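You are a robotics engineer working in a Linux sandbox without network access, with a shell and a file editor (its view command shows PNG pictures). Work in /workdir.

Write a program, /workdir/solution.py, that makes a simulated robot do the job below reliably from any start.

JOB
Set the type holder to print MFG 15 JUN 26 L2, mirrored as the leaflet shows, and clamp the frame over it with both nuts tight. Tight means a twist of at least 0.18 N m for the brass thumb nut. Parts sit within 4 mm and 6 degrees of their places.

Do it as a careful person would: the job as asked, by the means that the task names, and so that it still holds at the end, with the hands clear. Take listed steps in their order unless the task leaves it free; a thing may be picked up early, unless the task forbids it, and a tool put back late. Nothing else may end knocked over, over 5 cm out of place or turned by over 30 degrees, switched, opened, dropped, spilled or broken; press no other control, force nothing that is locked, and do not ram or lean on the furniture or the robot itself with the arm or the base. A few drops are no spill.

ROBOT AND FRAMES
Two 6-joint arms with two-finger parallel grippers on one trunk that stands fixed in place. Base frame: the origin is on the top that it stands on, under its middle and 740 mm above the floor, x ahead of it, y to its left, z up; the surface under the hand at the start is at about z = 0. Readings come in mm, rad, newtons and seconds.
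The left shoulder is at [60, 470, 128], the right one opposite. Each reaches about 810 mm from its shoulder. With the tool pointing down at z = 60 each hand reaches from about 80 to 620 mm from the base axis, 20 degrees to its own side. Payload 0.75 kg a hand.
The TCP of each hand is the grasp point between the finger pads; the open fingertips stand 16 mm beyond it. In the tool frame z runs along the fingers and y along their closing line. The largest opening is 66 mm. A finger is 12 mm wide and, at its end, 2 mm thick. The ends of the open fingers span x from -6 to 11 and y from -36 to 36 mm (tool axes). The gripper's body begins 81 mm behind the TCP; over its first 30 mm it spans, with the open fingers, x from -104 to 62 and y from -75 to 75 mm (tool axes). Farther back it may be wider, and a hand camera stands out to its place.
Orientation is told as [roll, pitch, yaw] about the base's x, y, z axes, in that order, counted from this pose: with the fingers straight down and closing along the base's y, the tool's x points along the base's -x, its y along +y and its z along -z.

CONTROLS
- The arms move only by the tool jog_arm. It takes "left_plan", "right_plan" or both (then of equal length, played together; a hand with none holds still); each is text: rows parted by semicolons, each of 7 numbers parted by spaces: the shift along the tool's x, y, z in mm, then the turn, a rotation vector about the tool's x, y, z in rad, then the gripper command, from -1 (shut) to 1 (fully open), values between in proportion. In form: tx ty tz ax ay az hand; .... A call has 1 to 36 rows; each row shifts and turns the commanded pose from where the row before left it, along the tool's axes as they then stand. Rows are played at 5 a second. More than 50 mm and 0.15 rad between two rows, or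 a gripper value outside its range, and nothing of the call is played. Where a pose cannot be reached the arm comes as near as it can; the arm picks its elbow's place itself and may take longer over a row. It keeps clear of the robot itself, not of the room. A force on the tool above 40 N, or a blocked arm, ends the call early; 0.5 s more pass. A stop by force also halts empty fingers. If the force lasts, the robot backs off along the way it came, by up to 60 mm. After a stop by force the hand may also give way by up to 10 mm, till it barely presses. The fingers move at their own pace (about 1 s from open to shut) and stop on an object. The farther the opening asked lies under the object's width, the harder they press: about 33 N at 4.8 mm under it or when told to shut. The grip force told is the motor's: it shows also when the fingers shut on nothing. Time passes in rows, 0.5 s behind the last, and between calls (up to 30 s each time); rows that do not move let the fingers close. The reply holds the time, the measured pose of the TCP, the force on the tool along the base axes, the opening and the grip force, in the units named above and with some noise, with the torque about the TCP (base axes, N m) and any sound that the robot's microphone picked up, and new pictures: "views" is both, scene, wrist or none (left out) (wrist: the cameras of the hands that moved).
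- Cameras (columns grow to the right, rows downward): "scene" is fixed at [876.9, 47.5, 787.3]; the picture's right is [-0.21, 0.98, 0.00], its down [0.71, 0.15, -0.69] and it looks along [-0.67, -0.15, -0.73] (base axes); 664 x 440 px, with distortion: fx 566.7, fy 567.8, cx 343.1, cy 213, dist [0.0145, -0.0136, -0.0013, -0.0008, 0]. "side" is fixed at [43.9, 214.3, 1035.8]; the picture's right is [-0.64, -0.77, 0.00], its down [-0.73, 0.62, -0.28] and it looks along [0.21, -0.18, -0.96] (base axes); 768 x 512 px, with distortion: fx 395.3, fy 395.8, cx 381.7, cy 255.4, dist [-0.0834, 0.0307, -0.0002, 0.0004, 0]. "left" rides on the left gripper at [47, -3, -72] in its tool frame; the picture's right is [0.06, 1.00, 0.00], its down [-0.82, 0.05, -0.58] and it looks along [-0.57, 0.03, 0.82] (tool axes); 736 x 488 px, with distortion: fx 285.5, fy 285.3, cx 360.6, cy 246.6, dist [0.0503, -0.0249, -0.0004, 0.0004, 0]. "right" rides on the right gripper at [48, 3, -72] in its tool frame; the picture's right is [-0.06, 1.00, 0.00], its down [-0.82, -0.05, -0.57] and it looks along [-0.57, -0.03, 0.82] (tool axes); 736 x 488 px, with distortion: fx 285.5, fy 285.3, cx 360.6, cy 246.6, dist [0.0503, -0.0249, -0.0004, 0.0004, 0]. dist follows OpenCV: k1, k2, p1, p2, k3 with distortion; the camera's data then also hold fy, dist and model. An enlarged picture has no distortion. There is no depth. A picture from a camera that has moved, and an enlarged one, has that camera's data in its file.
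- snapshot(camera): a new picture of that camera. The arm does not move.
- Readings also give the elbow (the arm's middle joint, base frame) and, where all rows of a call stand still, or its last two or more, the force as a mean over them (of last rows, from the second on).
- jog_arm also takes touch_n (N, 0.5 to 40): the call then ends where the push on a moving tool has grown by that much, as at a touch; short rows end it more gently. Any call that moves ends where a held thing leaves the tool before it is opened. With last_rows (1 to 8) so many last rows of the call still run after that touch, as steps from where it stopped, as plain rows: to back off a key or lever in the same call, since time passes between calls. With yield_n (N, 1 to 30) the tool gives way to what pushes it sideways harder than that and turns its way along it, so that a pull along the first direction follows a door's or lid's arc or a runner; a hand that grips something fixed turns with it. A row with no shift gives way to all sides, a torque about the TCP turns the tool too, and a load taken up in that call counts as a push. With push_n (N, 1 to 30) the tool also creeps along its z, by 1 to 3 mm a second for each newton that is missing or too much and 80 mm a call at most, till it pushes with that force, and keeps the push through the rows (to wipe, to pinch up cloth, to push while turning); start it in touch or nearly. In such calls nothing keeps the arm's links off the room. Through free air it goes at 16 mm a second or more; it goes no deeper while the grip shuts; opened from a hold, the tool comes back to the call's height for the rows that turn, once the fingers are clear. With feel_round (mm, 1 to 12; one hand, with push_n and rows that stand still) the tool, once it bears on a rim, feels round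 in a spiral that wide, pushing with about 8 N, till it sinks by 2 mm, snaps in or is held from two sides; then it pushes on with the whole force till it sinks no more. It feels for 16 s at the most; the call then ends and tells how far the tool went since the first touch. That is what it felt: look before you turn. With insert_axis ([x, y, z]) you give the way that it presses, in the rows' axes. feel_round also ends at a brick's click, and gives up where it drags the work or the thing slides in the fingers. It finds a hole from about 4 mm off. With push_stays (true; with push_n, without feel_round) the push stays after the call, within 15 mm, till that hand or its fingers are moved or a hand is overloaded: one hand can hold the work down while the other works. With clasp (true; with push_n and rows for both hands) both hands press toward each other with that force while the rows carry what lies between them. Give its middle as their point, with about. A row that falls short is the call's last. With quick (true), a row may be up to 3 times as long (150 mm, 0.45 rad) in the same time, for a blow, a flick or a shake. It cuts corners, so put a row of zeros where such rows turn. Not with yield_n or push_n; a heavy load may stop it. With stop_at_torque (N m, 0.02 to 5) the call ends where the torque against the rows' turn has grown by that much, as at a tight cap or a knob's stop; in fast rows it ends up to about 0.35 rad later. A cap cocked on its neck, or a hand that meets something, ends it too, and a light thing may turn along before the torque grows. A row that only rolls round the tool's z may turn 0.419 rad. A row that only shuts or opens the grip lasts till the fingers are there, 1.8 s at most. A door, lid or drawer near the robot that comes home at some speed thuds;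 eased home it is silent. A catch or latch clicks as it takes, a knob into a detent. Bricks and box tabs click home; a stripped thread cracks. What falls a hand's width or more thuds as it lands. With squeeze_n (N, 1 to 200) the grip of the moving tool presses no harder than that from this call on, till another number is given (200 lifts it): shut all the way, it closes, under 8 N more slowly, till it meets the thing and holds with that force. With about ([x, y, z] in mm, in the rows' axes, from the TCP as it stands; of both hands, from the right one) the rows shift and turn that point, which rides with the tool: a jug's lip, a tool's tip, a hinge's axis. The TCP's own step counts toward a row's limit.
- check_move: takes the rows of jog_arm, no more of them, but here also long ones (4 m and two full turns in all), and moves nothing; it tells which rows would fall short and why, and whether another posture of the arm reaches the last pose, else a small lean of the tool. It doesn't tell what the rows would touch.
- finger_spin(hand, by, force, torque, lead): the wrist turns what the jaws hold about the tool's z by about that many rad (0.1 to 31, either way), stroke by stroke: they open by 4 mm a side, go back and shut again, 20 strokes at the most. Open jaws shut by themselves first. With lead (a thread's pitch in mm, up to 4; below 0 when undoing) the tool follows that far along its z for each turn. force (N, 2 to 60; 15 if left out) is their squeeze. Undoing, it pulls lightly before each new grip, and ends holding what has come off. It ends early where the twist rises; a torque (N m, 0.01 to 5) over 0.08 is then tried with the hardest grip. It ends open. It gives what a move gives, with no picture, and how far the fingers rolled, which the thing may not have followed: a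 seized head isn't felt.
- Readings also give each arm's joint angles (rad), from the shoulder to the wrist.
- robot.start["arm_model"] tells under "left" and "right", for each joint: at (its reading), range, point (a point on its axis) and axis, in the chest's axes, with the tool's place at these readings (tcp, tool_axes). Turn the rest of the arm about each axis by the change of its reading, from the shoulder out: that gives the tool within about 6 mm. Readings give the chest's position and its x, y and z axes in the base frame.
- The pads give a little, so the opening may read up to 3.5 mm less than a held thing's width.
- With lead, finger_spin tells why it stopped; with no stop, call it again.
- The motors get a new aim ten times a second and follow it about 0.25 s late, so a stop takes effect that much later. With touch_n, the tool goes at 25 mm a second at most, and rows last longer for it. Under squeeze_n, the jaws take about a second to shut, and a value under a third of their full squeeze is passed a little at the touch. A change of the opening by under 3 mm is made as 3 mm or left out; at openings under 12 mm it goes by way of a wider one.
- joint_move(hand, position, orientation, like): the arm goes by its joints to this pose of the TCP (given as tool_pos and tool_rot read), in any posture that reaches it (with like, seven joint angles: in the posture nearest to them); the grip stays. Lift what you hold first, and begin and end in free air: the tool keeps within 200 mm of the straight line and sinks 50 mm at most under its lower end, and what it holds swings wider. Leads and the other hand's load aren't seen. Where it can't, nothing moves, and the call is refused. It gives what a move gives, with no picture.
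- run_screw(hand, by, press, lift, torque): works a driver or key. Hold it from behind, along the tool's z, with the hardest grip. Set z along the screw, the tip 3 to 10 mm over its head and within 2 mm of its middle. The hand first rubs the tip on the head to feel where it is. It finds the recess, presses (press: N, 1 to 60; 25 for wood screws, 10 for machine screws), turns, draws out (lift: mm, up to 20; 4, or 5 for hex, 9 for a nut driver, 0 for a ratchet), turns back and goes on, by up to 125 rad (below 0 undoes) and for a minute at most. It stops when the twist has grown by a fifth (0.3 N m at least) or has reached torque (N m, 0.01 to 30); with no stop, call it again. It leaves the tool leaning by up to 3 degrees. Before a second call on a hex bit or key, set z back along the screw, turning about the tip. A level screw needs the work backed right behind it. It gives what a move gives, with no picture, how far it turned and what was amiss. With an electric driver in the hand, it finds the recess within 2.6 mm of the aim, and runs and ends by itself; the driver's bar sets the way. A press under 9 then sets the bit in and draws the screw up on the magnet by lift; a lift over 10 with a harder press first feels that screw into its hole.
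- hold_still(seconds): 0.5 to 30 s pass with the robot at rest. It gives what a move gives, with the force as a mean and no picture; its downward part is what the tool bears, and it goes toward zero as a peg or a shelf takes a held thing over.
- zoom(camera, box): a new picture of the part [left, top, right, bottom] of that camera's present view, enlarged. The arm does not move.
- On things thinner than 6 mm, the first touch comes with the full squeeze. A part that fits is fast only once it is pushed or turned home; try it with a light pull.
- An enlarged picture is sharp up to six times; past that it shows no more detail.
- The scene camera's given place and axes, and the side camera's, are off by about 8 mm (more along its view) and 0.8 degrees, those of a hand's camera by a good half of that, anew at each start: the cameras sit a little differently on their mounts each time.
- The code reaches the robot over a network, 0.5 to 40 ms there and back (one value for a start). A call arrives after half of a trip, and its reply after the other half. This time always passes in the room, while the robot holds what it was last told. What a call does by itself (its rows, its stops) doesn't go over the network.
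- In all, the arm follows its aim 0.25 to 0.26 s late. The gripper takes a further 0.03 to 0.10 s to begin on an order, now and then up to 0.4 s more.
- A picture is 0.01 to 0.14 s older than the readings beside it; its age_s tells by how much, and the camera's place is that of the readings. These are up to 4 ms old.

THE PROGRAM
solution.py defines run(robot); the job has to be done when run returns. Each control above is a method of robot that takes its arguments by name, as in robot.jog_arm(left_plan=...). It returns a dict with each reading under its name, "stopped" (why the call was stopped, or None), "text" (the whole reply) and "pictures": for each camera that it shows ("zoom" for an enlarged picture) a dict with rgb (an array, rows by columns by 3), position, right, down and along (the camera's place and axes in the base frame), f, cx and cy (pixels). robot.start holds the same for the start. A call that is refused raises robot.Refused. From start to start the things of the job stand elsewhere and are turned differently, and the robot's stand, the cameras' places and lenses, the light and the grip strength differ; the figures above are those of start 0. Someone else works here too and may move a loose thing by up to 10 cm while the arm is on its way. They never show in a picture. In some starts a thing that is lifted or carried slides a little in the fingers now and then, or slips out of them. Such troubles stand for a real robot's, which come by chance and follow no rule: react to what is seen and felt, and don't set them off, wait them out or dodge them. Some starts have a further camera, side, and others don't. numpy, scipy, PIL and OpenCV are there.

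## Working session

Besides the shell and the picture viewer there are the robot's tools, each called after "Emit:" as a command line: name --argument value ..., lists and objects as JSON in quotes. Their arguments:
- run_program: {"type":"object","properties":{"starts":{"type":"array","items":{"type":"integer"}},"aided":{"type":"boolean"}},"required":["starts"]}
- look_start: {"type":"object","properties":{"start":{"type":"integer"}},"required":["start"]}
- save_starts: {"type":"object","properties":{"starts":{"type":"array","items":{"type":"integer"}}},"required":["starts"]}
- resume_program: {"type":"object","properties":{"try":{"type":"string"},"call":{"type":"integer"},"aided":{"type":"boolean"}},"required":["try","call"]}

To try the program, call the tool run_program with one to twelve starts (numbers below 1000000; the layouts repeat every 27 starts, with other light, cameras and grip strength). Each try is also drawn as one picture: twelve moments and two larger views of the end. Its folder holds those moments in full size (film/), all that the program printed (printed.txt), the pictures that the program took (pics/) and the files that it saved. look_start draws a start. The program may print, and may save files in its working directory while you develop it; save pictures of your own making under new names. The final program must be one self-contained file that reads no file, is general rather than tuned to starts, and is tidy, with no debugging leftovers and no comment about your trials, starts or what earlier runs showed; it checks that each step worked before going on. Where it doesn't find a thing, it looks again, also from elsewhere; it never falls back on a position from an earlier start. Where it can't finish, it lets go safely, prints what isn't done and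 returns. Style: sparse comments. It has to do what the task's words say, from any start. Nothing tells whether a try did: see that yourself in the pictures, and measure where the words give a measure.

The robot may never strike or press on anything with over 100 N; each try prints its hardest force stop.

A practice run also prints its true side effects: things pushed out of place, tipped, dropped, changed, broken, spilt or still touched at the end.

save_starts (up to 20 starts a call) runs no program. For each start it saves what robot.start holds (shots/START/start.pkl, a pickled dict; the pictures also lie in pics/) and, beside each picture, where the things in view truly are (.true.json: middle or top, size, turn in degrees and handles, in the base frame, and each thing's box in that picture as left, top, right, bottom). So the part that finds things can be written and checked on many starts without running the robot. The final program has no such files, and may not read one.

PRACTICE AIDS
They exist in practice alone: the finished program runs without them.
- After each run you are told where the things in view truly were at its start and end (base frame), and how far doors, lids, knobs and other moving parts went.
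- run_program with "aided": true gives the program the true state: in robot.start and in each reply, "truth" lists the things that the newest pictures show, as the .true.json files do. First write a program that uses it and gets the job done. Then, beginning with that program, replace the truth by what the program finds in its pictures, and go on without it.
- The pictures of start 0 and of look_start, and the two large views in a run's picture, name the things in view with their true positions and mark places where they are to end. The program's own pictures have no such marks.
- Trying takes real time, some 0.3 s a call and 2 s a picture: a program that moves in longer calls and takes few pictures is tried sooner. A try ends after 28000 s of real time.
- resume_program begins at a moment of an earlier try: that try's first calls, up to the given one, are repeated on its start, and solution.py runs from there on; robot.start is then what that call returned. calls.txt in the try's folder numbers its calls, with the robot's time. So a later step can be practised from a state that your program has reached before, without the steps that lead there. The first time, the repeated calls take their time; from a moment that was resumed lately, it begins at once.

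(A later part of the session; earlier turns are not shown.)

```bash
cd /workdir; cat src/35_find.py src/50_bench.py src/55_fallen.py
```

```text
RED, GREEN = (1, -2, 1), (-1, 2, -1)
GLYPH_SCALE, GLYPH_WINDOW, GLYPH_TURNS = 1.5, 64, 72


def blobs(mask, scale):
    """Each blob's window, its own mask in that window and its area."""
    count, labels, stats, _ = cv2.connectedComponentsWithStats(mask.astype(np.uint8))
    for k in range(1, count):
        x, y, width, height, area = stats[k]
        window = slice(y, y + height), slice(x, x + width)
        yield window, labels[window] == k, area / scale ** 2


def standard(patch):
    patch = cv2.GaussianBlur(patch.astype(np.float32), (0, 0), 0.6 * GLYPH_SCALE).ravel()
    return unit(patch - patch.mean())


@lru_cache
def glyph_bank():
    """Every face at every turn about its red's middle: (name, yaw, middle) and the patterns."""
    keys, patterns = [], []
    for name in GLYPHS:
        outlines = glyph_outlines(name)
        moments = [cv2.moments(o.astype(np.float32)) for o in outlines]
        signs = [-np.sign(cv2.contourArea(o.astype(np.float32), True)) for o in outlines]
        total = sum(s * np.array([m["m10"], m["m01"], m["m00"]]) for s, m in zip(signs, moments))
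        middle = total[:2] / total[2]
        for yaw in np.arange(GLYPH_TURNS) * 2 * np.pi / GLYPH_TURNS:
            turn, image = rot(Z * yaw)[:2, :2], np.zeros((4 * GLYPH_WINDOW,) * 2, np.uint8)
            cv2.fillPoly(image, [np.rint((o - middle) @ turn.T * 4 * GLYPH_SCALE + 2 * GLYPH_WINDOW - 0.5).astype(np.int32)
                                 for o in outlines], 255)
            keys.append((name, yaw, turn @ middle))
            patterns.append(standard(cv2.resize(image, (GLYPH_WINDOW,) * 2, interpolation=cv2.INTER_AREA)))
    return keys, np.array(patterns)


def red_marks(picture, z):
    """The red marks that are wholly in view at level z, each as (middle, patch of its redness)."""
    red = picture.soft @ np.array(RED, np.float32) / (cv2.dilate(picture.soft[..., 0], np.ones((5, 5))) + 30)
    red, seen = picture.from_above(np.maximum(red, 0), z, GLYPH_SCALE)
    red = cv2.morphologyEx(cv2.GaussianBlur(red, (0, 0), 0.7), cv2.MORPH_TOPHAT, np.ones((15, 15)))
    marked = (red > 0.05) & (red > 0.35 * cv2.dilate(red, np.ones((15, 15))))
    border = cv2.dilate((~seen).astype(np.uint8), np.ones((3, 3))) > 0
    for window, own, area in blobs(cv2.dilate(marked.astype(np.uint8), np.ones((6, 6))), GLYPH_SCALE):
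        if 60 < area < 900 and max(own.shape) < 50 * GLYPH_SCALE and (own & border[window]).sum() < 12:
            patch = np.where(own, red[window], 0)
            patch = np.pad(np.clip(patch / np.percentile(patch[own], 90) - 0.25, 0, 0.75), 2).astype(np.float32)
            moments = cv2.moments(patch)
            middle = np.array([moments["m10"], moments["m01"]]) / moments["m00"]
            yield ((middle - 2 + (window[1].start, window[0].start)) / GLYPH_SCALE + TABLE_LOW,
                   cv2.getRectSubPix(patch, (GLYPH_WINDOW + 2,) * 2, tuple(middle)))


def find_sorts(picture, floors=(CASE_FLOOR,)):
    """The upright sorts in view, each as (name, pose, likeness), on the floor that fits it best."""
    keys, patterns = glyph_bank()
    shifts, found = [(1, 1), (0, 1), (2, 1), (1, 0), (1, 2)], []
    for floor in floors:
        for middle, patch in red_marks(picture, floor + SORT_HEIGHT - 0.7):
            likeness = patterns @ np.array([standard(patch[y:y + GLYPH_WINDOW, x:x + GLYPH_WINDOW]) for x, y in shifts]).T
            k, shift = np.unravel_index(likeness.argmax(), likeness.shape)
            name, yaw, offset = keys[k]
            T = flat(*(middle + (np.array(shifts[shift]) - 1) / GLYPH_SCALE - offset), floor, yaw)
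            fit = Fit(picture, sort_edges(name), T, [2, 2, 8, 0.04, 0.04, 0.06], (0, 0, SORT_HEIGHT))
            if likeness.max() > 0.8 and (name != "1" or middle[0] < WORK_DEPTH) and fit.search(2).score > 0.55:
                found.append((name, T, likeness.max()))
    found.sort(key=lambda sort: -sort[2])
    faces = [picture.on_level(picture.pixels(carry(T, Z * SORT_HEIGHT)), SORT_HEIGHT) for _, T, _ in found]
    return [sort for k, sort in enumerate(found) if all(norm(faces[k] - face) > 8 for face in faces[:k])]


def patches(picture, mask, z):
    """Where patches of the mask lie that are about as large as a nut or a sort at level z."""
    above = picture.from_above(mask.astype(np.float32), z, 1)[0] > 0.5
    for window, own, area in blobs(cv2.morphologyEx(above.astype(np.uint8), cv2.MORPH_OPEN, np.ones((4, 4))), 1):
        if 160 < area < 2000:
            yield np.r_[np.argwhere(own).mean(0)[::-1] + (window[1].start, window[0].start) + TABLE_LOW, z]


def yellowness(picture):
    return (picture.soft[..., :2].min(2) - picture.soft[..., 2]) / (picture.soft.max(2) + 30)


def pale(picture):
    return (picture.soft.min(2) > 0.9 * top_brightness(picture)) & (picture.tint(GREEN) < 0.1)


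def find_nuts(picture, level=0.0):
    """Fits of the nuts in view that lie flat at this level."""
    yellow, green, found = yellowness(picture), picture.tint(GREEN), []

    def share(image, least, T, z, radius):
        ring = picture.pixels(carry(T, [point for point, _ in arc(0, 0, z, radius)]))
        return (picture.sample(ring, image) > least).mean()

    for spot in patches(picture, yellow > 0.2, level + 0.7 * NUT_HEIGHT):
        guess = pose((*spot[:2], level + NUT_HEIGHT))
        if level > 0 or share(green, 0.1, guess, -NUT_HEIGHT / 2, 27) > 0.3:
            fit = Fit(picture, nut_edges, guess, [3, 3, 4, 0.01, 0.01, 1e-4]).search(2)
            if fit.score > (0.3 if level > 0 else 0.5) and share(yellow, 0.15, fit.pose, 0, 10) > 0.85:
                found.append(fit)
    return found


def upside_down(picture, T):
    """Whether the nut at T shows the collar of its underside."""
    return Fit(picture, lambda eye: arc(0, 0, 1, 8, pieces=40), T, [0.5, 0.5, 1, 1e-3, 1e-3, 1e-4]).search(2).score > 0.6


def top_brightness(picture):
    table = picture.soft[(picture.tint(GREEN) > 0.15) & (picture.free > 0)]
    return np.median(table.mean(1)) if len(table) else np.nan


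def find_bars(picture, z, width, light, most=4):
    """Poses at which something as long as the holder may lie on the green top."""
    scale = 0.25
    thing = np.clip(1.3 - picture.tint(GREEN) / 0.15, 0, 1) * (light | (picture.soft.mean(2) < 0.9 * top_brightness(picture)))
    thing, _ = picture.from_above(thing, z, scale, 0.45)
    best, yaws = np.full(thing.shape, -1.0), np.zeros(thing.shape)
    y, x = np.mgrid[-38:39, -38:39] / scale
    for yaw in np.arange(-np.pi, 0, np.pi / 40):
        along, across = abs(x * np.cos(yaw) + y * np.sin(yaw)), abs(y * np.cos(yaw) - x * np.sin(yaw))
        inside = (along < 124) & (across < width / 2)
        around = (along < 146) & (across < width / 2 + 26) & ((along > 130) | (across > width / 2 + 6))
        value = cv2.filter2D(thing, -1, (inside / inside.sum() - around / around.sum()).astype(np.float32))
        best, yaws = np.maximum(best, value), np.where(value > best, yaw, yaws)
    found = []
    while len(found) < most and best.max() > 0.3:
        row, column = np.unravel_index(best.argmax(), best.shape)
        found.append(flat(*(np.array([column, row]) / scale + TABLE_LOW), z, yaws[row, column]))
        cv2.circle(best, (int(column), int(row)), int(70 * scale), -1, -1)
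    return found


def lightness(picture, T):
    """How light a bar's two ends are against the green top."""
    spots = picture.pixels(carry(T, [(x, y, 0) for x in (-100, -90, 90, 100) for y in (-14, 14)]))
    spots = spots[picture.shows(spots)]
    return float(np.median(picture.sample(spots)) / top_brightness(picture)) if len(spots) else np.nan


def find_bar(picture, model, z, width, light, slack):
    """The best fit of the holder (light) or the frame (dark); the camera may be turned by slack."""
    fits = []
    for guess in find_bars(picture, z - 0.1 * width, width, light):
        guess[2, 3] = z
        if (lightness(picture, guess) > 0.75) == light:
            fit = Fit(picture, model, guess, [12, 7, 5 + 150 * slack, slack, slack, 0.05]).search()
            if fit.score > 0.72 and fit.count > 70 and (lightness(picture, fit.pose) > 0.75) == light:
                fits.append(fit)
    return max(fits, key=lambda fit: fit.score * fit.count, default=None)


def find_holder(picture, slack=0.015):
    return find_bar(picture, holder_edges, HOLDER_TOP, 76, True, slack)


def find_frame(picture, slack=0.015):
    return find_bar(picture, frame_edges, FRAME_RESTING, 40, False, slack)


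def best_frame(picture, guesses, spread, least):
    """The best fit of the frame from these guesses that is dark all over its top."""
    dark, found = picture.soft.mean(2) / top_brightness(picture), []
    top = [(x, y, 0) for x in range(-120, 121, 15) for y in (-17, -12.5, 12.5, 17)]
    for guess in guesses:
        fit = Fit(picture, frame_edges, guess, spread).search(3)
        spots = picture.pixels(carry(fit.pose, top))
        spots = spots[picture.shows(spots)]
        if fit.score > least and len(spots) > 30 and (picture.sample(spots, dark) < 0.8).mean() > 0.85:
            found.append(fit)
    return max(found, key=lambda fit: fit.score, default=None)


def find_fallen_frame(picture):
    """The best fit of a frame that lies on the table or leans on something."""
    guesses = [guess @ pose(turn=rot(Y * pitch)) for z, pitch in ((FRAME_THICKNESS, 0), (25, -0.15), (25, 0.15), (50, 0))
               for guess in find_bars(picture, z, 40, False, 2) if guess[0, 3] < WORK_DEPTH]
    fit = best_frame(picture, guesses, [12, 7, 8, 0.08, 0.05, 0.05], 0.7)
    return fit if fit and fit.count > 150 and abs(fit.pose[2, 1]) < 0.4 else None


class Bench:
    """The two arms and what is known of the holder."""

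    PARKS = {"left": pointing((250, 330, 240), -0.6), "right": pointing((250, -340, 240), 0.6)}

    def __init__(self, robot):
        self.robot = robot
        self.left, self.right = Arm(robot, "left"), Arm(robot, "right")
        self.holder = None
        self.row = []
        self.rng, self.setbacks, self.problem = np.random.default_rng(0), 0, None

    def prepare(self):
        for arm in (self.right, self.left):
            seen = arm.calibrate(Picture(self.robot.start["pictures"][arm.side]))
            self.park(arm)
            if seen < 0.85 and arm.calibrate(Picture(self.robot.snapshot(camera=arm.side)["pictures"][arm.side])) < 0.7 > seen:
                raise Trouble(f"the {arm.side} camera doesn't show its fingers")
        self.locate_holder()

    def park(self, arm):
        self.travel(arm, self.PARKS[arm.side], 150, within=30)

    def withdraw(self):
        self.free_hands()
        self.park(self.left)
        self.park(self.right)

    def other(self, arm):
        return self.left if arm is self.right else self.right

    def clear_for(self, arm):
        idle = self.other(arm)
        if norm((idle.pose - self.PARKS[idle.side])[:3, 3]) > 50:
            self.park(idle)

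    @staticmethod
    def way(arm, T, height):
        """The stops on the way to T with the TCP at least this high."""
        if norm((T - arm.pose)[:2, 3]) < 20 and norm(rotvec(inv(T) @ arm.pose)) < 0.3:
            return [T]
        return [shifted(P, Z * (height - P[2, 3])) for P in (arm.pose, T) if P[2, 3] < height - 2] + [T]

    def travel(self, arm, T, height, within=3.0, step=30.0):
        arm.rebase()
        arm.move(*self.way(arm, T, height), step=step)
        if norm((T - arm.pose)[:3, 3]) > within:
            arm.settle(T, within, 3)

    def can_take(self, arm, grasp, height, bend=0.8):
        """Whether the arm can come down to this grasp, with room to spare towards its base."""
        inward = 14 * unit((arm.chain.shoulder - grasp[:3, 3]) * (1, 1, 0)) - 6 * Z
        return (arm.reaches(grasp, shifted(grasp, Z * 60), bend=bend)
                and arm.can_go(*self.way(arm, shifted(grasp, Z * 60), height), shifted(grasp, inward)))

    @staticmethod
    def take(arm, grasp, thing):
        """Comes down to the grasp, shuts the fingers on the thing and lifts it a little."""
        arm.settle(shifted(grasp, Z * 9), 1.5, 2, step=10)
        unloaded = max(arm.force[2], 3)
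        for _ in range(3):
            arm.settle(grasp, 1.3, 1, step=6)
            short = (arm.pose - grasp)[2, 3]
            if short > 1.3 and arm.force[2] > unloaded + 7:
                arm.move(shifted(grasp, Z * short), step=3)
                break
        if norm((grasp - arm.pose)[:3, 3] / (3, 3, 7)) > 1:
            raise Trouble("the fingers didn't get to their place")
        arm.held = inv(arm.pose) @ thing
        arm.held[1, 3] = 0
        arm.grip(0)
        arm.origin = arm.as_read(thing)
        arm.move(shifted(grasp, Z * 14), step=6)

    def put_down(self, arm, grasp, height):
        """Sets the load down with the hand at this pose. Gives the pose in which it was left."""
        self.travel(arm, shifted(grasp, Z * 18), height, step=25)
        if not arm.lower(40):
            raise Trouble("the table wasn't felt")
        landed = arm.load
        arm.grip(arm.opened)
        arm.rise(50)
        return landed

    def free_hands(self):
        """Puts back what a hand still carries, lets go of anything else and lifts the hands."""
        for arm in (self.left, self.right):
            if arm.origin is not None:
                self.put_down(arm, arm.as_true(arm.origin) @ inv(arm.held), 110)
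            elif arm.opening == 0:
                arm.grip(arm.opened)
            if arm.pose[2, 3] < 120:
                arm.rise(130 - arm.pose[2, 3])
            if arm.opening < 36:
                arm.grip(36)

    @staticmethod
    def viewpoint(arm, x, y, z):
        """The upright pose nearest to this place that the arm reaches with ease."""
        inward = unit((arm.chain.shoulder - (x, y, z)) * (1, 1, 0))
        poses = (pointing((x, y, z) + shift * inward, 0) for shift in (*range(0, 200, 15), *range(-20, -160, -20)))
        return next((T for T in poses if arm.reaches(T, bend=0.7)), pointing((x, y, z), 0))

    def overview(self, arm, x, y, z=240):
        self.clear_for(arm)
        x, y = (x, y) + self.rng.uniform(-20, 20, 2) * (self.setbacks > 0)
        self.travel(arm, self.viewpoint(arm, x, y, z), 150, within=20)
        return self.look_past_holder(arm)

    def clearance(self, T, opening, wall=np.inf):
        """How far the hand stays from the holder and the mast, and its body from what leans back from x = wall."""
        points = carry(T, hand_points(opening))
        local = abs(carry(inv(self.holder), points))
        local[:, 2] = points[:, 2]
        gaps = [local - size for size in LEDGES] + [abs(local - STUD_AT * X) - (NUT_RADIUS, NUT_RADIUS, 52)]
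        holder = np.linalg.norm(np.maximum(gaps, 0), axis=2).min()
        mast = (np.linalg.norm(points[:, :2], axis=1) - np.where(points[:, 2] < 75, 48, 28)).min()
        body = points[hand_points(opening)[:, 2] < -80]
        return min(holder, mast, (wall + 0.7 * body[:, 2] - body[:, 0]).min())

    @staticmethod
    def wall(picture, T):
        """The x from which on something tall, such as the leaflet, may stand near this place."""
        green, seen = picture.from_above(picture.tint(GREEN), 0, 0.25)
        light, _ = picture.from_above(picture.soft.min(2), 0, 0.25)
        pale = seen & (green < 0.05) & (light > np.median(light[green > 0.1]))
        cells = np.argwhere(cv2.morphologyEx(pale.astype(np.uint8), cv2.MORPH_OPEN, np.ones((7, 7))))[:, ::-1] * 4.0 + TABLE_LOW
        near = cells[(abs(cells[:, 1] - T[1, 3]) < 130) & (cells[:, 0] > 320), 0]
        return max(near.min(initial=min(T[0, 3] + 35, 400)), 330)

    @staticmethod
    def bare_spots(picture, room):
        """Places on the table with so much bare top around them."""
        green, _ = picture.from_above(picture.tint(GREEN), 0, 0.5)
        bare = cv2.morphologyEx((green > 0.08).astype(np.uint8), cv2.MORPH_CLOSE, np.ones((2, 2)))
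        distance = 2 * cv2.distanceTransform(np.pad(bare, 1), cv2.DIST_L2, 5)[1:-1, 1:-1]
        return np.argwhere(distance[::5, ::5] > room)[:, ::-1] * 10.0 + TABLE_LOW

    def fixed_pictures(self):
        for camera in ("scene", "side"):
            if camera in self.robot.start["pictures"]:
                yield Picture(self.robot.snapshot(camera=camera)["pictures"][camera])

    def locate_holder(self):
        """Takes the holder's yaw from a fixed camera and its place from the left hand's."""
        arm = self.left
        rough = next(filter(None, map(find_holder, self.fixed_pictures())), None)
        middle = rough.pose[:2, 3] if rough else np.array([240.0, -20.0])
        for aside in ((0, 40), (-50, 60), (60, 60)):
            self.travel(arm, self.viewpoint(arm, *(middle + aside), 200), 200, within=15)
            fit = find_holder(arm.look(), 0.05)
            if fit:
                break
        else:
            raise Trouble("the holder wasn't found")
        level = levelling(fit.pose[:3, 2]) @ fit.pose[:3, :3]
        yaw = yaw_of(rough.pose if rough else level)
        reach = rot(Z * yaw) @ fit.pose[:3, :3].T @ (fit.pose - arm.pose)[:3, 3]
        self.holder = flat(*(arm.pose[:3, 3] + reach)[:2], HOLDER_TOP, yaw)
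        arm.correct(self.holder @ inv(fit.pose))

    def above_holder(self, arm):
        self.clear_for(arm)
        x, y = self.holder[:2, 3]
        self.travel(arm, self.viewpoint(arm, x, y + 0.1 * arm.chain.shoulder[1], 190), 150, within=20)

    def take_bearings(self, arm):
        """Corrects an arm's readings by a look at the holder from well above."""
        self.above_holder(arm)
        self.sight_holder(arm, 12)

    def in_holder(self, u, v=0.0, z=0.0):
        return self.holder @ pose((u, v, z))

    def beside_holder(self, T, size=(126, 36)):
        return bool((abs(carry(inv(self.holder), T[:3, 3])[:2]) > size).any())

    def look_past_holder(self, arm, *zoom):
        picture = arm.look(*zoom)
        picture.free = picture.without(carry(self.holder, block(-126, 126, -40, 40, -36, -28)),
                                       carry(self.holder, block(-126, 126, -22, 22, -28, 18)), grow=0)
        return picture

    def row_bodies(self):
        return [carry(self.in_holder(u, 0, -SLOT_DEPTH), sort_corners(name)) for name, u in self.row]

    def sight_holder(self, arm, spread, *bodies, model=None, least=0.5):
        """Corrects the arm's readings by a look at the holder; bodies hide parts of it."""
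        picture = arm.look()
        turn = 0.004 + spread / 300
        free = picture.without(*bodies, *([] if model else self.row_bodies()))
        fit = Fit(picture, model or holder_edges, self.holder, [spread, spread, spread, turn, turn, turn],
                  carry(inv(self.holder), arm.pose[:3, 3]), free).search()
        if fit.score < least or fit.count < 40:
            raise Trouble("the holder wasn't seen clearly")
        arm.correct(self.holder @ inv(fit.pose))
        picture.camera = arm.pose @ arm.mount
        return picture

    def read_line(self, arm):
        """Measures where the sorts stand in the slot."""
        picture = arm.look(self.holder[:3, 3], 200)
        seen = Fit(picture, holder_edges, self.holder, [2, 2, 2, 0.01, 0.01, 0.01], free=picture.without(*self.row_bodies()))
        seen = seen.search(2).pose
        for k, (name, u) in enumerate(self.row):
            fit = Fit(picture, lambda eye: glyph_edges(eye, name), seen @ pose((u, 0, -SLOT_DEPTH)),
                      [1.5, 0.6, 0.2, 0.003, 0.003, 0.02], (0, 0, SORT_HEIGHT)).search(2)
            if fit.score < 0.4:
                raise Trouble(f"{name} isn't seen in the line")
            self.row[k] = name, u + fit.change[0]


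class Righter:
    """Stands up what has fallen over, by quarter turns."""

    LEANS, CARRY = (-0.62, 0.82), 100.0

    def __init__(self, bench, arm):
        self.bench, self.arm = bench, arm

    @staticmethod
    def hold(point, yaw=0.0, tilt=0.0):
        return pointing(point, yaw, tilt) @ pose(-FINGERTIP)

    def rescue(self, lies, spots):
        """Takes a closer look at the spots and tumbles the first thing that lies so. Gives where it then is."""
        for k, spot in enumerate(spots):
            if 20 < spot[0] < WORK_DEPTH and all(norm(spot - other) > 12 for other in spots[:k]):
                self.bench.overview(self.arm, *spot[:2], 130)
                picture = self.bench.look_past_holder(self.arm, spot, 120)
                fits = [(Fit(picture, lie.model, flat(*spot[:2], 2, yaw), [6, 6, 5, 0.03, 0.03, 0.13]).search(2), lie)
                        for lie in lies for yaw in np.arange(12) * np.pi / 6]
                for fit, lie in sorted(fits, key=lambda found: -found[0].score):
                    if fit.score > 0.7 and fit.count > 35 and abs(fit.change[2]) < 9:
                        return self.stand_up(flat(*fit.pose[:3, 3], yaw_of(fit.pose)), lie, picture)
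        return None

    def stand_up(self, T, lie, picture):
        """Carries the thing to a bare spot, by the grip with the most room for the fingers, and tumbles it there."""
        arm, bench, taken = self.arm, self.bench, pale(picture).astype(np.float32)
        grips = []
        for tilt, turns in product((0, -0.2, 0.2, -0.4, 0.4), range(4)):
            width, point = (lie.length, Z * lie.point[2]) if turns % 2 else (lie.width, lie.point)
            hold = self.hold(point, turns * np.pi / 2, tilt)
            landing = [(x, side * (width / 2 + y), 10) for x in (-3, 4, 10) for y in (8, 13, 18) for side in (-1, 1)]
            crowding = picture.sample(picture.pixels(carry(T @ hold, landing)), taken).mean()
            grips.append((crowding + abs(tilt) + 0.03 * (turns % 2) + bench.rng.uniform(0, 0.15) * bench.setbacks, width, hold))
        for _, width, hold in sorted(grips, key=lambda grip: grip[0]):
            if bench.clearance(T @ hold, width + 14, 400) > 0 and bench.can_take(arm, T @ hold, self.CARRY):
                self.grab(T, lie.model, hold, width)
                ground = self.ground(hold)
                bench.put_down(arm, ground @ inv(arm.held), self.CARRY)
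                self.tumble(ground, lie)
                return ground
        raise Trouble("a part has fallen out of reach")

    def turn_nut_over(self):
        """Sets the held nut down and turns it over by way of its rim."""
        ground = self.ground(self.hold(Z * 2.5))
        self.bench.put_down(self.arm, ground @ self.hold(Z * 2.5), self.CARRY)
        self.tumble(ground, NUT_FLAT)
        self.tumble(ground @ pose(-8 * X), NUT_ON_RIM)

    def ground(self, hold):
        """A level pose on bare table with room for the hand to come down with this hold and to lean either way."""
        arm, bench, y = self.arm, self.bench, self.arm.chain.shoulder[1] / 2
        spots = np.vstack([bench.bare_spots(bench.overview(arm, x, y), 30) for x in (130, 330)])
        holds = [hold] + [self.hold(Z * 6, 0, tilt) for tilt in self.LEANS]
        lowest = np.array([carry(holds[1], (-104, 0, -81)), carry(holds[2], (62, 0, -81)), -25 * Y, 25 * Y])
        for spot in spots[np.argsort(np.linalg.norm(spots - (200, y), axis=1))][::2]:
            for yaw in arm.easy_yaw + np.arange(12) * np.pi / 6:
                T = flat(*spot, 0, yaw)
                if (np.linalg.norm(carry(T, lowest)[:, None, :2] - spots, axis=2).min(1).max() < 12
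                        and all(bench.clearance(grasp, 44, 400) > 10 for grasp in T @ holds)
                        and arm.reaches(*T @ holds, bend=0.85) and arm.can_go(shifted(T @ hold, Z * 90), *T @ holds)):
                    return T
        raise Trouble("there is no room to turn a fallen part")

    def grab(self, T, model, hold, width):
        arm = self.arm
        arm.opening = width + 14
        for height, spread in ((55, 10), (28, 2)):
            self.bench.travel(arm, shifted(T @ hold, Z * height), 90, height / 10)
            fit = Fit(arm.look(carry(T, Z * 8), 110), model, T, [spread, spread, spread / 2 + 1, 0.03, 0.03, 0.1]).search()
            if fit.score < 0.45:
                raise Trouble("a fallen part wasn't seen clearly")
            T = flat(*fit.pose[:3, 3], yaw_of(fit.pose))
        self.bench.take(arm, T @ hold, T)
        if not -4 < arm.width - width < 6:
            raise Trouble("a fallen part isn't in the fingers")

    def tumble(self, T, lie):
        """Turns the thing's x upwards: takes it with the hand leaning one way and sets it down leaning the other."""
        self.grab(T, lie.model, self.hold(lie.point, 0, self.LEANS[0]), lie.width)
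        self.bench.put_down(self.arm, T @ self.hold(Z * 15, 0, self.LEANS[1]), 45)
```

```bash
cd /workdir; cat src/30_models.py; cat dev/n3.py dev/resume.py dev/debug.py
```

```text
HOLDER_TOP, SLOT_DEPTH, SLOT_END, SLOT_SIDE, STUD_AT, STUD_HEIGHT = 36.0, 12.0, 79.35, 11.45, 112.0, 14.0
FRAME_THICKNESS, FRAME_RESTING = 5.0, 19.0
NUT_RADIUS, NUT_HEIGHT = 13.0, 11.0
CASE_FLOOR, SORT_HEIGHT, SHOULDER, FOOT_HEIGHT, FOOT_SIDE, BODY_SIDE, BEVEL = 4.0, 30.0, 28.0, 12.0, 11.0, 8.5, 0.8
# The holder's base, the frame and the line on it, each as half its length, half its width and its top's level.
LEDGES = [(126, 40, 8), (126, 22, HOLDER_TOP + FRAME_THICKNESS), (SLOT_END, 9, HOLDER_TOP - SLOT_DEPTH + SORT_HEIGHT)]
FINGERTIP = np.array([3.7, 0, 16.0])

LINE = ["MFG", "1", "5", "JUN", "2", "6", "L", "2"]

# The faces as seen from above, in tenths of a mm; each outline has the raised part on its right.
GLYPHS = {
    "MFG": "142,-67 142,17 139,22 107,-21 73,26 72,-66 52,-66 52,63 71,63 108,15 144,63 162,64 162,-66; 4,-67 4,-8 "
           "-40,-9 -40,13 4,13 4,42 -40,42 -40,64 25,64 26,-66; -137,-68 -164,-59 -164,1 -121,1 -121,-21 -142,-21 "
           "-142,-40 -132,-45 -114,-46 -91,-36 -80,-19 -77,-2 -79,15 -92,33 -112,42 -131,42 -162,30 -162,54 -128,66 "
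           "-94,61 -73,46 -60,25 -55,-1 -60,-28 -74,-49 -94,-63 -121,-69",
    "JUN": "-131,-36 -130,64 -114,64 -114,4 -111,-4 -51,65 -37,65 -37,-36 -54,-36 -54,35 -116,-35; 6,-34 -5,-26 "
           "-14,-13 -17,3 -16,65 1,64 1,-7 14,-18 32,-20 45,-15 53,-5 53,65 70,65 70,1 66,-16 56,-29 31,-37; 108,-67 "
           "98,-58 92,-45 91,65 109,65 109,-38 113,-48 128,-51 126,-68",
    "JUL": "-114,-36 -114,-19 -71,-19 -71,65 -53,65 -53,-35; -10,-34 -20,-27 -30,-13 -33,2 -32,65 -15,64 -15,-6 "
           "-1,-18 17,-20 30,-15 37,-5 37,65 54,65 54,3 51,-14 40,-28 16,-38; 89,-67 76,-47 76,58 77,64 93,65 93,-36 "
           "96,-48 113,-52 110,-68",
    "EXP": "83,-68 83,-46 139,-45 139,-12 86,-12 87,10 138,11 138,43 84,42 85,65 162,65 162,-68; -66,-68 -9,0 -63,65 "
           "-32,65 7,19 45,64 74,65 21,1 80,-68 47,-68 6,-17 -37,-68; -101,-68 -101,-14 -137,-11 -151,-4 -161,10 "
           "-163,25 -160,40 -153,53 -135,64 -78,65 -77,-68; -101,9 -102,43 -121,43 -134,40 -139,30 -136,17 -126,10",
    "1": "-12,-69 -12,64 11,65 11,-68",
    "2": "-42,-68 -42,-45 1,-44 -22,-13 -32,9 -34,24 -29,46 -11,62 13,65 28,60 39,53 39,21 23,37 9,42 -7,37 -12,19 "
         "-3,-4 41,-63 43,-67",
    "3": "2,-68 -20,-63 -34,-43 -36,-18 -24,3 -31,15 -34,30 -30,46 -23,55 -10,62 10,65 31,60 31,37 27,36 9,42 -4,40"
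         " -10,35 -10,21 1,13 14,12 14,-10 -5,-12 -12,-21 -13,-32 -7,-40 3,-45 18,-43 34,-35 34,-59 19,-66",
    "5": "-19,-64 -34,-45 -39,-26 -35,-7 -24,9 7,20 6,44 -33,43 -32,65 28,65 28,-5 -4,-6 -13,-15 -16,-27 -10,-38 "
         "9,-46 38,-36 38,-59 9,-69",
    "6": "-23,-64 -37,-46 -40,-28 -38,-13 -29,1 -15,9 9,11 -1,27 -25,47 -12,65 9,48 26,27 37,3 39,-21 36,-39 28,-54"
         " 15,-63 -5,-67; 3,-45 13,-38 17,-29 16,-16 -1,-11 -15,-16 -19,-31 -10,-43",
    "7": "15,-67 -44,65 43,65 43,41 -4,41 -8,41 36,-58",
    "L": "-41,-68 -41,-46 16,-45 17,64 40,65 39,-67",
}


def loop(points):
    return list(zip(points, points[1:] + points[:1]))


def rectangle(x0, x1, y0, y1, z):
    return loop([(x0, y0, z), (x1, y0, z), (x1, y1, z), (x0, y1, z)])


def arc(x, y, z, radius, middle=0.0, half=np.pi, pieces=16):
    """Short tangents to a level circle."""
    angles = middle + half * ((2 * np.arange(pieces) + 1) / pieces - 1)
    out = np.stack([np.cos(angles), np.sin(angles), 0 * angles], 1)
    along = np.cross(Z, out) * radius * 0.1
    return list(zip((x, y, z) + radius * out - along, (x, y, z) + radius * out + along))


def cylinder(eye, x, y, bottom, top, radius, pieces=8):
    """The outline of an upright cylinder."""
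    towards = np.arctan2(eye[1] - y, eye[0] - x)
    half = np.arccos(min(radius / max(np.hypot(eye[0] - x, eye[1] - y), 1e-6), 1))
    edges = arc(x, y, top, radius, towards + np.pi, np.pi - half, pieces)
    if half > 0.8:
        edges += arc(x, y, bottom, radius, towards, half, pieces)
        for angle in (towards - half, towards + half):
            side = np.array([x + radius * np.cos(angle), y + radius * np.sin(angle), 0])
            edges.append((side + Z * bottom, side + Z * top))
    return edges


def block(x0, x1, y0, y1, z0, z1):
    return np.array([(x, y, z) for x in (x0, x1) for y in (y0, y1) for z in (z0, z1)], float)


def holder_base(eye):
    """The holder's base and label; the origin is the middle of the holder's top."""
    edges = []
    near, far = (eye[1] + (side - eye[1]) * (1 + 27.9 / max(eye[2], 1)) for side in (-22, 22))
    if near > -37:
        edges.append(((-75, -38, -27.9), (75, -38, -27.9)))
    if near > -34:
        edges += [((x, -38, -27.9), (x, min(near - 1, -24), -27.9)) for x in (-75, 75)]
    if near > -23:
        edges.append(((-75, -24, -27.9), (75, -24, -27.9)))
    if near > -39:
        level = -36 if eye[1] < -40 else -28.5
        edges += [((s * 82, -39.8, level), (s * 124, -39.8, level)) for s in (-1, 1)]
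    if far < 38:
        level = -36 if eye[1] > 40 else -28.5
        edges.append(((-124, 39.8, level), (124, 39.8, level)))
    return edges


def holder_edges(eye):
    edges = holder_base(eye) + rectangle(-126, 126, -22, 22, 0) + rectangle(-SLOT_END, SLOT_END, -SLOT_SIDE, SLOT_SIDE, 0)
    for x in (-STUD_AT, STUD_AT):
        edges += cylinder(eye, x, 0, 0, STUD_HEIGHT - 0.2, 2.9, 3)
    return edges


def framed_edges(eye):
    """The holder with the frame on it."""
    return holder_base(eye) + rectangle(-126, 126, -20, 20, FRAME_THICKNESS)


def stud_edges(eye):
    """The origin is the middle of the stud's top."""
    return cylinder(eye, 0, 0, FRAME_THICKNESS - STUD_HEIGHT, -0.2, 2.9)


def frame_edges(eye):
    """The origin is the middle of the frame's top."""
    edges = rectangle(-126, 126, -20, 20, 0) + rectangle(-80.5, 80.5, -9.35, 9.35, 0)
    for side in (-1, 1):
        edges += arc(side * STUD_AT, 0, 0, 3.8, pieces=8)
        if side * eye[1] > 20 + 0.1 * eye[2]:
            edges.append(((-126, side * 20, -4.8), (126, side * 20, -4.8)))
    return edges


def frame_bars():
    return [block(*x, *y, -FRAME_THICKNESS, 0) for x, y in (((-126, 126), (-20, -9.3)), ((-126, 126), (9.3, 20)),
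                                                            ((-126, -80.5), (-20, 20)), ((80.5, 126), (-20, 20)))]


def finger_edges(opening):
    """The fingers' outline as the hand's camera sees it; the origin is the TCP."""
    edges = []
    for side in (-1, 1):
        front, back, root, shoulder, heel = finger_corners(opening, side)[:5]
        edges += [(front, back), (back, root), (shoulder, heel)]
    return lambda eye: edges


def finger_corners(opening, side):
    corners = np.array([(8.8, 0, 16), (-1.3, 0, 16), (-7.8, 0, -24), (8.8, 1.2, 16), (11, 10.3, 0), (14.5, 25, -24),
                        (16, 40, -34), (10, 70, -34), (-15, 0, -72), (-15, 70, -72)])
    return (corners + (0, opening / 2, 0)) * (1, side, 1)


def hand_points(opening):
    """Points on the outside of the fingers and of the gripper's body."""
    fingers = [(x, side * (opening / 2 + out), z) for z, out in ((16, 2), (8, 7), (0, 11), (-12, 18), (-24, 25), (-36, 42))
               for x in (-7, 12) for side in (-1, 1)]
    return np.array(fingers + [(x, y, -81) for x in (-104, -50, 0, 62) for y in (-75, 0, 75)])


def box_outline(eye, low, high, bevel):
    """The outline of a box with rounded edges."""
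    edges = []
    for a, b, c in ((0, 1, 2), (1, 2, 0), (2, 0, 1)):
        for signs in ((-1, -1), (-1, 1), (1, -1), (1, 1)):
            corner = np.where(np.array(signs) > 0, high[[b, c]], low[[b, c]])
            sight = (eye[[b, c]] - corner) * signs
            if sight[0] * sight[1] < 0:
                ends = np.zeros((2, 3))
                ends[:, [b, c]] = corner + bevel * (unit(abs(sight[::-1])) - 1) * signs
                ends[:, a] = low[a] + bevel, high[a] - bevel
                edges.append(ends)
    return edges


def behind(eye, points, low, high):
    """Which points the box hides from the eye."""
    rays = points - eye
    rays = np.where(abs(rays) < 1e-9, 1e-9, rays)
    a, b = (low - eye) / rays, (high - eye) / rays
    return np.minimum(a, b).max(-1) < np.minimum(np.maximum(a, b).min(-1), 1)


def unhidden(eye, edges, boxes, pieces=5):
    edges = np.array(edges, float).reshape(-1, 2, 3)
    marks = edges[:, :1] + np.linspace(0, 1, pieces + 1)[:, None] * (edges[:, 1:] - edges[:, :1])
    parts = np.stack([marks[:, :-1], marks[:, 1:]], 2).reshape(-1, 2, 3)
    for low, high in boxes:
        parts = parts[~behind(eye, parts, low + 0.4, high - 0.4).any(1)]
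    return list(parts)


def sort_width(name):
    return 36.0 if len(name) > 1 else 14.0


def sort_boxes(name):
    """A sort's foot and body; the origin is the middle of its underside."""
    half = sort_width(name) / 2
    return [(np.array([-half, -FOOT_SIDE, 0]), np.array([half, FOOT_SIDE, FOOT_HEIGHT])),
            (np.array([-half, -BODY_SIDE, FOOT_HEIGHT]), np.array([half, BODY_SIDE, SHOULDER]))]


def sort_corners(name):
    half = sort_width(name) / 2
    return np.vstack([block(-half, half, -FOOT_SIDE, FOOT_SIDE, 0, FOOT_HEIGHT),
                      block(-half, half, -BODY_SIDE, BODY_SIDE, SHOULDER, SORT_HEIGHT)])


def glyph_outlines(name):
    return [np.array([p.split(",") for p in outline.split()], float) / 10 for outline in GLYPHS[name].split(";")]


def glyph_edges(eye, name):
    edges = []
    for outline in glyph_outlines(name):
        for a, b in loop(list(outline)):
            facing = (b - a)[0] * (eye[1] - a[1]) > (b - a)[1] * (eye[0] - a[0])
            z = SHOULDER if facing else SORT_HEIGHT
            edges.append(((*a, z), (*b, z)))
    return edges if eye[2] > SORT_HEIGHT else []


def sort_edges(name, face=True):
    def edges(eye):
        foot, body = sort_boxes(name)
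        upper = [e for e in box_outline(eye, *body, BEVEL) if e[:, 2].max() > FOOT_HEIGHT + 1]
        if len(name) == 1 and abs(eye[0]) > 30 and eye[2] > 50:
            upper.append(np.array([(np.sign(eye[0]) * (body[1][0] - 0.6), y, SHOULDER) for y in (-7.5, 7.5)]))
        joint = (body[0] - (1, 0, 1.5), body[1] + X) if eye[2] < FOOT_HEIGHT else body
        return (glyph_edges(eye, name) * face + unhidden(eye, box_outline(eye, *foot, BEVEL), [joint], 3)
                + unhidden(eye, upper, [foot], 2))
    return edges


def line_edges(row, holder=holder_edges):
    """The holder with the sorts of this row in it, each given by its name and place."""
    def edges(eye):
        line = np.array([(-SLOT_END, -BODY_SIDE - 1, 0), (SLOT_END, BODY_SIDE + 1, SORT_HEIGHT - SLOT_DEPTH)])
        found = unhidden(eye, holder(eye), [line], 9)
        for name, u in row:
            place = np.array([u, 0, -SLOT_DEPTH])
            found += list(np.array(glyph_edges(eye - place, name)).reshape(-1, 2, 3) + place)
        return found
    return edges


def nut_corners():
    return np.array([point for z in (0, -NUT_HEIGHT) for point, _ in arc(0, 0, z, NUT_RADIUS)])


def nut_edges(eye):
    """The origin is the middle of the nut's top."""
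    return cylinder(eye, 0, 0, -NUT_HEIGHT + 0.3, -0.4, NUT_RADIUS - 0.38, 14) + arc(0, 0, 0, 3.3, pieces=10)


def placed(model, T):
    """The model in a frame in which the part has the pose T."""
    return lambda eye: carry(T, model(carry(inv(T), eye)))


def wheel_edges(eye):
    """A nut on its rim; the origin is under its middle, and x runs along its axis."""
    T = pose(Z * NUT_RADIUS, rot(Y * np.copysign(np.pi / 2, eye[0])))
    eye = carry(inv(T), eye)
    near = arc(0, 0, 4.5, NUT_RADIUS - 0.38, np.arctan2(eye[1], eye[0]), 1.3, 14)
    return carry(T, cylinder(eye, 0, 0, -4.5, 4.5, NUT_RADIUS - 0.38, 14) + near)


# A way to lie on the table: the model about a level frame, where the fingertips go, and the size along y and x.
Lie = namedtuple("Lie", "model point width length")
NUT_FLAT = Lie(placed(nut_edges, pose(Z * NUT_HEIGHT)), (-3, 0, 4.6), 25, 25)
NUT_ON_RIM = Lie(wheel_edges, (-1.7, 0, 10.5), 25, NUT_HEIGHT)


def sort_lies(name):
    """A sort on an end and on a side, with its face towards x."""
    on_end = pose((-14, 0, sort_width(name) / 2), rot(Y * np.pi / 2))
    on_side = pose((-14, 0, 12.7), rot(Y * (np.pi / 2 + 0.155)) @ rot(Z * np.pi / 2))
    return [Lie(placed(sort_edges(name, False), T), carry(T, Z * 20.5) - 1.5 * Z, width, SORT_HEIGHT)
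            for T, width in ((on_end, 2 * BODY_SIDE), (on_side, sort_width(name)))]
import glob
def run(robot):
    n=int(re.search(r'start(\d+)',os.getcwd()).group(1))
    b=resumed(robot);restore(b,sorted(glob.glob(f'/workdir/runs/04[46]_start{n}/state8.pkl'))[0]);f=Fitter(b)
    rng=np.random.default_rng(n+int(os.getcwd().split('/')[-1][:3]));arm=b.right
    f.turned[b.left]=0;osv=f.survey;home=[]
    def survey(w):
        osv(2 if home else 1)
        if home:
            f.loose=[x for x in f.loose if norm((x[0]-home[0])[:2,3])>25]
            if not f.loose: raise Trouble('LOST')
    osv(2);f.loose.sort(key=lambda nut:-nut[0][1,3]);home.append(f.loose[0][0]);f.loose=f.loose[1:];f.survey=survey
    for k in range(9):
        first=[1]*(k>0)
        def step():
            if first: first.pop();raise Trouble('')
            hold=f.fetch(arm);b.travel(arm,pointing(carry(b.holder,(STUD_AT,-22,84)),0),110,8,step=25);f.check_held(arm,hold)
        if not persist(b,step,5): break
        u,v=rng.uniform(30,125),rng.uniform(-36,18)
        b.travel(arm,pointing(carry(b.holder,(u,v,rng.uniform(55,84))),rng.uniform(-1,1)),90,8);arm.grip(44)
        print('drop',k,round(u),round(v))
    b.withdraw()
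import pickle,os,re
class Wrap:
    def __init__(s,robot):
        s._r=robot;n=int(re.search(r'start(\d+)',os.getcwd()).group(1))
        s.start=dict(pickle.load(open(f'/workdir/shots/{n if n<40 else n%27}/start.pkl','rb')))
        s.start.update({k:v for k,v in robot.hold_still(seconds=0.5).items() if k.startswith(('left_','right_'))})
    def __getattr__(s,k): return getattr(s._r,k)
def resumed(robot):
    w=Wrap(robot);b=Bench(w)
    for a in (b.left,b.right):
        width=a.width;a.width=66;a.calibrate(Picture(w.start['pictures'][a.side]));a.width=width
    return b
def keep(b):
    pickle.dump((b.holder,b.row,[(a.offset,a.lean,a.mount) for a in(b.left,b.right)]),open('state.pkl','wb'))
def restore(b,path):
    b.holder,b.row,arms=pickle.load(open(path,'rb'))
    for a,(a_o,a_l,a_m) in zip((b.left,b.right),arms): a.offset,a.lean,a.mount=a_o,a_l,a_m
import pickle,os,sys,time
np.set_printoptions(precision=1,suppress=True,linewidth=200)
os.makedirs('ov',exist_ok=True);_log=open('log.txt','w',buffering=1);_n=[0];_B=[];_M=[]
def log(*a): print(*a,file=_log)
def _where():
    f=sys._getframe(2);out=[]
    while f and len(out)<2:
        if f.f_code.co_name not in('_move','_search','search','<lambda>','<listcomp>','_grip','grip','measure'):out.append(f.f_code.co_name)
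        f=f.f_back
    return '<'.join(out)
def _pp(T): return f'{T[:3,3]} {np.degrees(rotvec(T))}'
_om=Arm.move
def _move(self,*stops,**k):
    q0=self.present();err=None
    try: stop=_om(self,*stops,**k)
    except OutOfReach: raise
    except Trouble as e: stop,err=str(e),e
    ok=not stop;goal=self.chain.forward(self.goal)
    miss=self.reading[:3,3]-goal[:3,3];r=np.degrees(rotvec(self.reading[:3,:3]@goal[:3,:3].T))
    log(f"{self.reply['clock']:.0f} {self.side[0]} {_where()} at{self.pose[:3,3]} miss{miss}{r} F{self.force} w{self.width} g{self.reply[self.side+'_finger_force']:.0f}",'' if ok else 'STOP '+str(self.reply['stopped'])[:110]+f" M{self.reply[self.side+'_moment']}",*[l for l in self.reply['text'].split('\n') if not l.startswith(('left_','right_','chest','clock','left joints','right joints'))])
    if not ok and not k.get('stop_at_torque'): print(f"{self.reply['clock']:.0f} {_where()} {str(self.reply['stopped']).split(':')[-1][:40] if 'left the' not in str(self.reply['stopped']) else 'SLIP'} {self.pose[:3,3].round()}")
    if err: raise err
    return stop
Arm.move=_move
_os=Fit.search
def _search(self,*a,**k):
    _os(self,*a,**k);p=self.picture;_n[0]+=1;w=_where()
    if not w.startswith(('calibrate','find_sorts')) and not (w.startswith('rescue<') and self.score<0.65) and not (w.startswith('fit<') and sys._getframe(1).f_locals.get('slide')):
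        im=p.rgb[:,:,::-1].copy();im[self.free==0]//=2
        try:
            for q in self.points(self.change,600)[1]: cv2.circle(im,(int(q[0]*16),int(q[1]*16)),14,(255,0,255),-1,cv2.LINE_AA,4)
        except Exception: pass
        cv2.imwrite(f'ov/{_n[0]:03d}.jpg',im,[1,88])
        log(f"   fit{_n[0]} {w} s{self.score:.2f} n{self.count} d{self.change[:3]}{np.degrees(self.change[3:])} e{self.error[:3]}",'H:'+_pp(inv(_B[0].holder)@self.pose) if _B and _B[0].holder is not None and 'sight' not in w else '')
    return self
Fit.search=_search
_ob=Bench.__init__
def _bi(self,r): _ob(self,r);_B.append(self)
Bench.__init__=_bi
_ot=Trouble.__init__
def _ti(self,*a): _ot(self,*a);log('!!',*a)
Trouble.__init__=_ti
import traceback
_op=persist
def persist(bench,step,tries=8):
    def wrapped():
        log('##',getattr(step,'func',step).__name__,getattr(step,'args',[''])[-1])
        try: step()
        except Exception as e:
            print(f"{max(bench.left.reply['clock'],bench.right.reply['clock']):.0f} {type(e).__name__ if not isinstance(e,Trouble) else ''} {str(e)[:60] if 'left the tool' not in str(e) else ''}")
            log(traceback.format_exc() if not isinstance(e,Trouble) else '!!! '+str(e));raise
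    r=_op(bench,wrapped,tries)
    pickle.dump((bench.holder,bench.row,[(a.offset,a.lean,a.mount) for a in(bench.left,bench.right)]),open(f'state{len(bench.row)}.pkl','wb'))
    return r
_og=Fitter.nut_gap
def _ng(s,*a):
    g=_og(s,*a);log('gap',g);return g
Fitter.nut_gap=_ng
for _c in (Compositor,Framer,Fitter):
    def _w(o):
        def check_held(s,*a):
            arm=getattr(s,'arm',None) or a[0]
            try: o(s,*a)
            finally: log('   held',carry(inv(arm.held),FINGERTIP)-carry(a[-1],FINGERTIP),np.degrees(rotvec(arm.held@a[-1])))
        return check_held
    _c.check_held=_w(_c.check_held)
_ml=Arm.measure_load;_mn=[0]
def _measure_load(self,picture,model,spread,pivot=(0,0,0)):
    name=model.__closure__[0].cell_contents if model.__closure__ else model.__name__
    before=self.held.copy();s=_ml(self,picture,model,spread,pivot);_mn[0]+=1
    pickle.dump(dict(rgb=picture.rgb,K=picture.K,free=picture.free,camera=inv(self.pose)@picture.camera,name=name,before=before,after=self.held,spread=spread,pivot=pivot,down=self.pose[2,:3]),open(f'ov/load{_mn[0]:03d}.pkl','wb'))
    return s
Arm.measure_load=_measure_load
```

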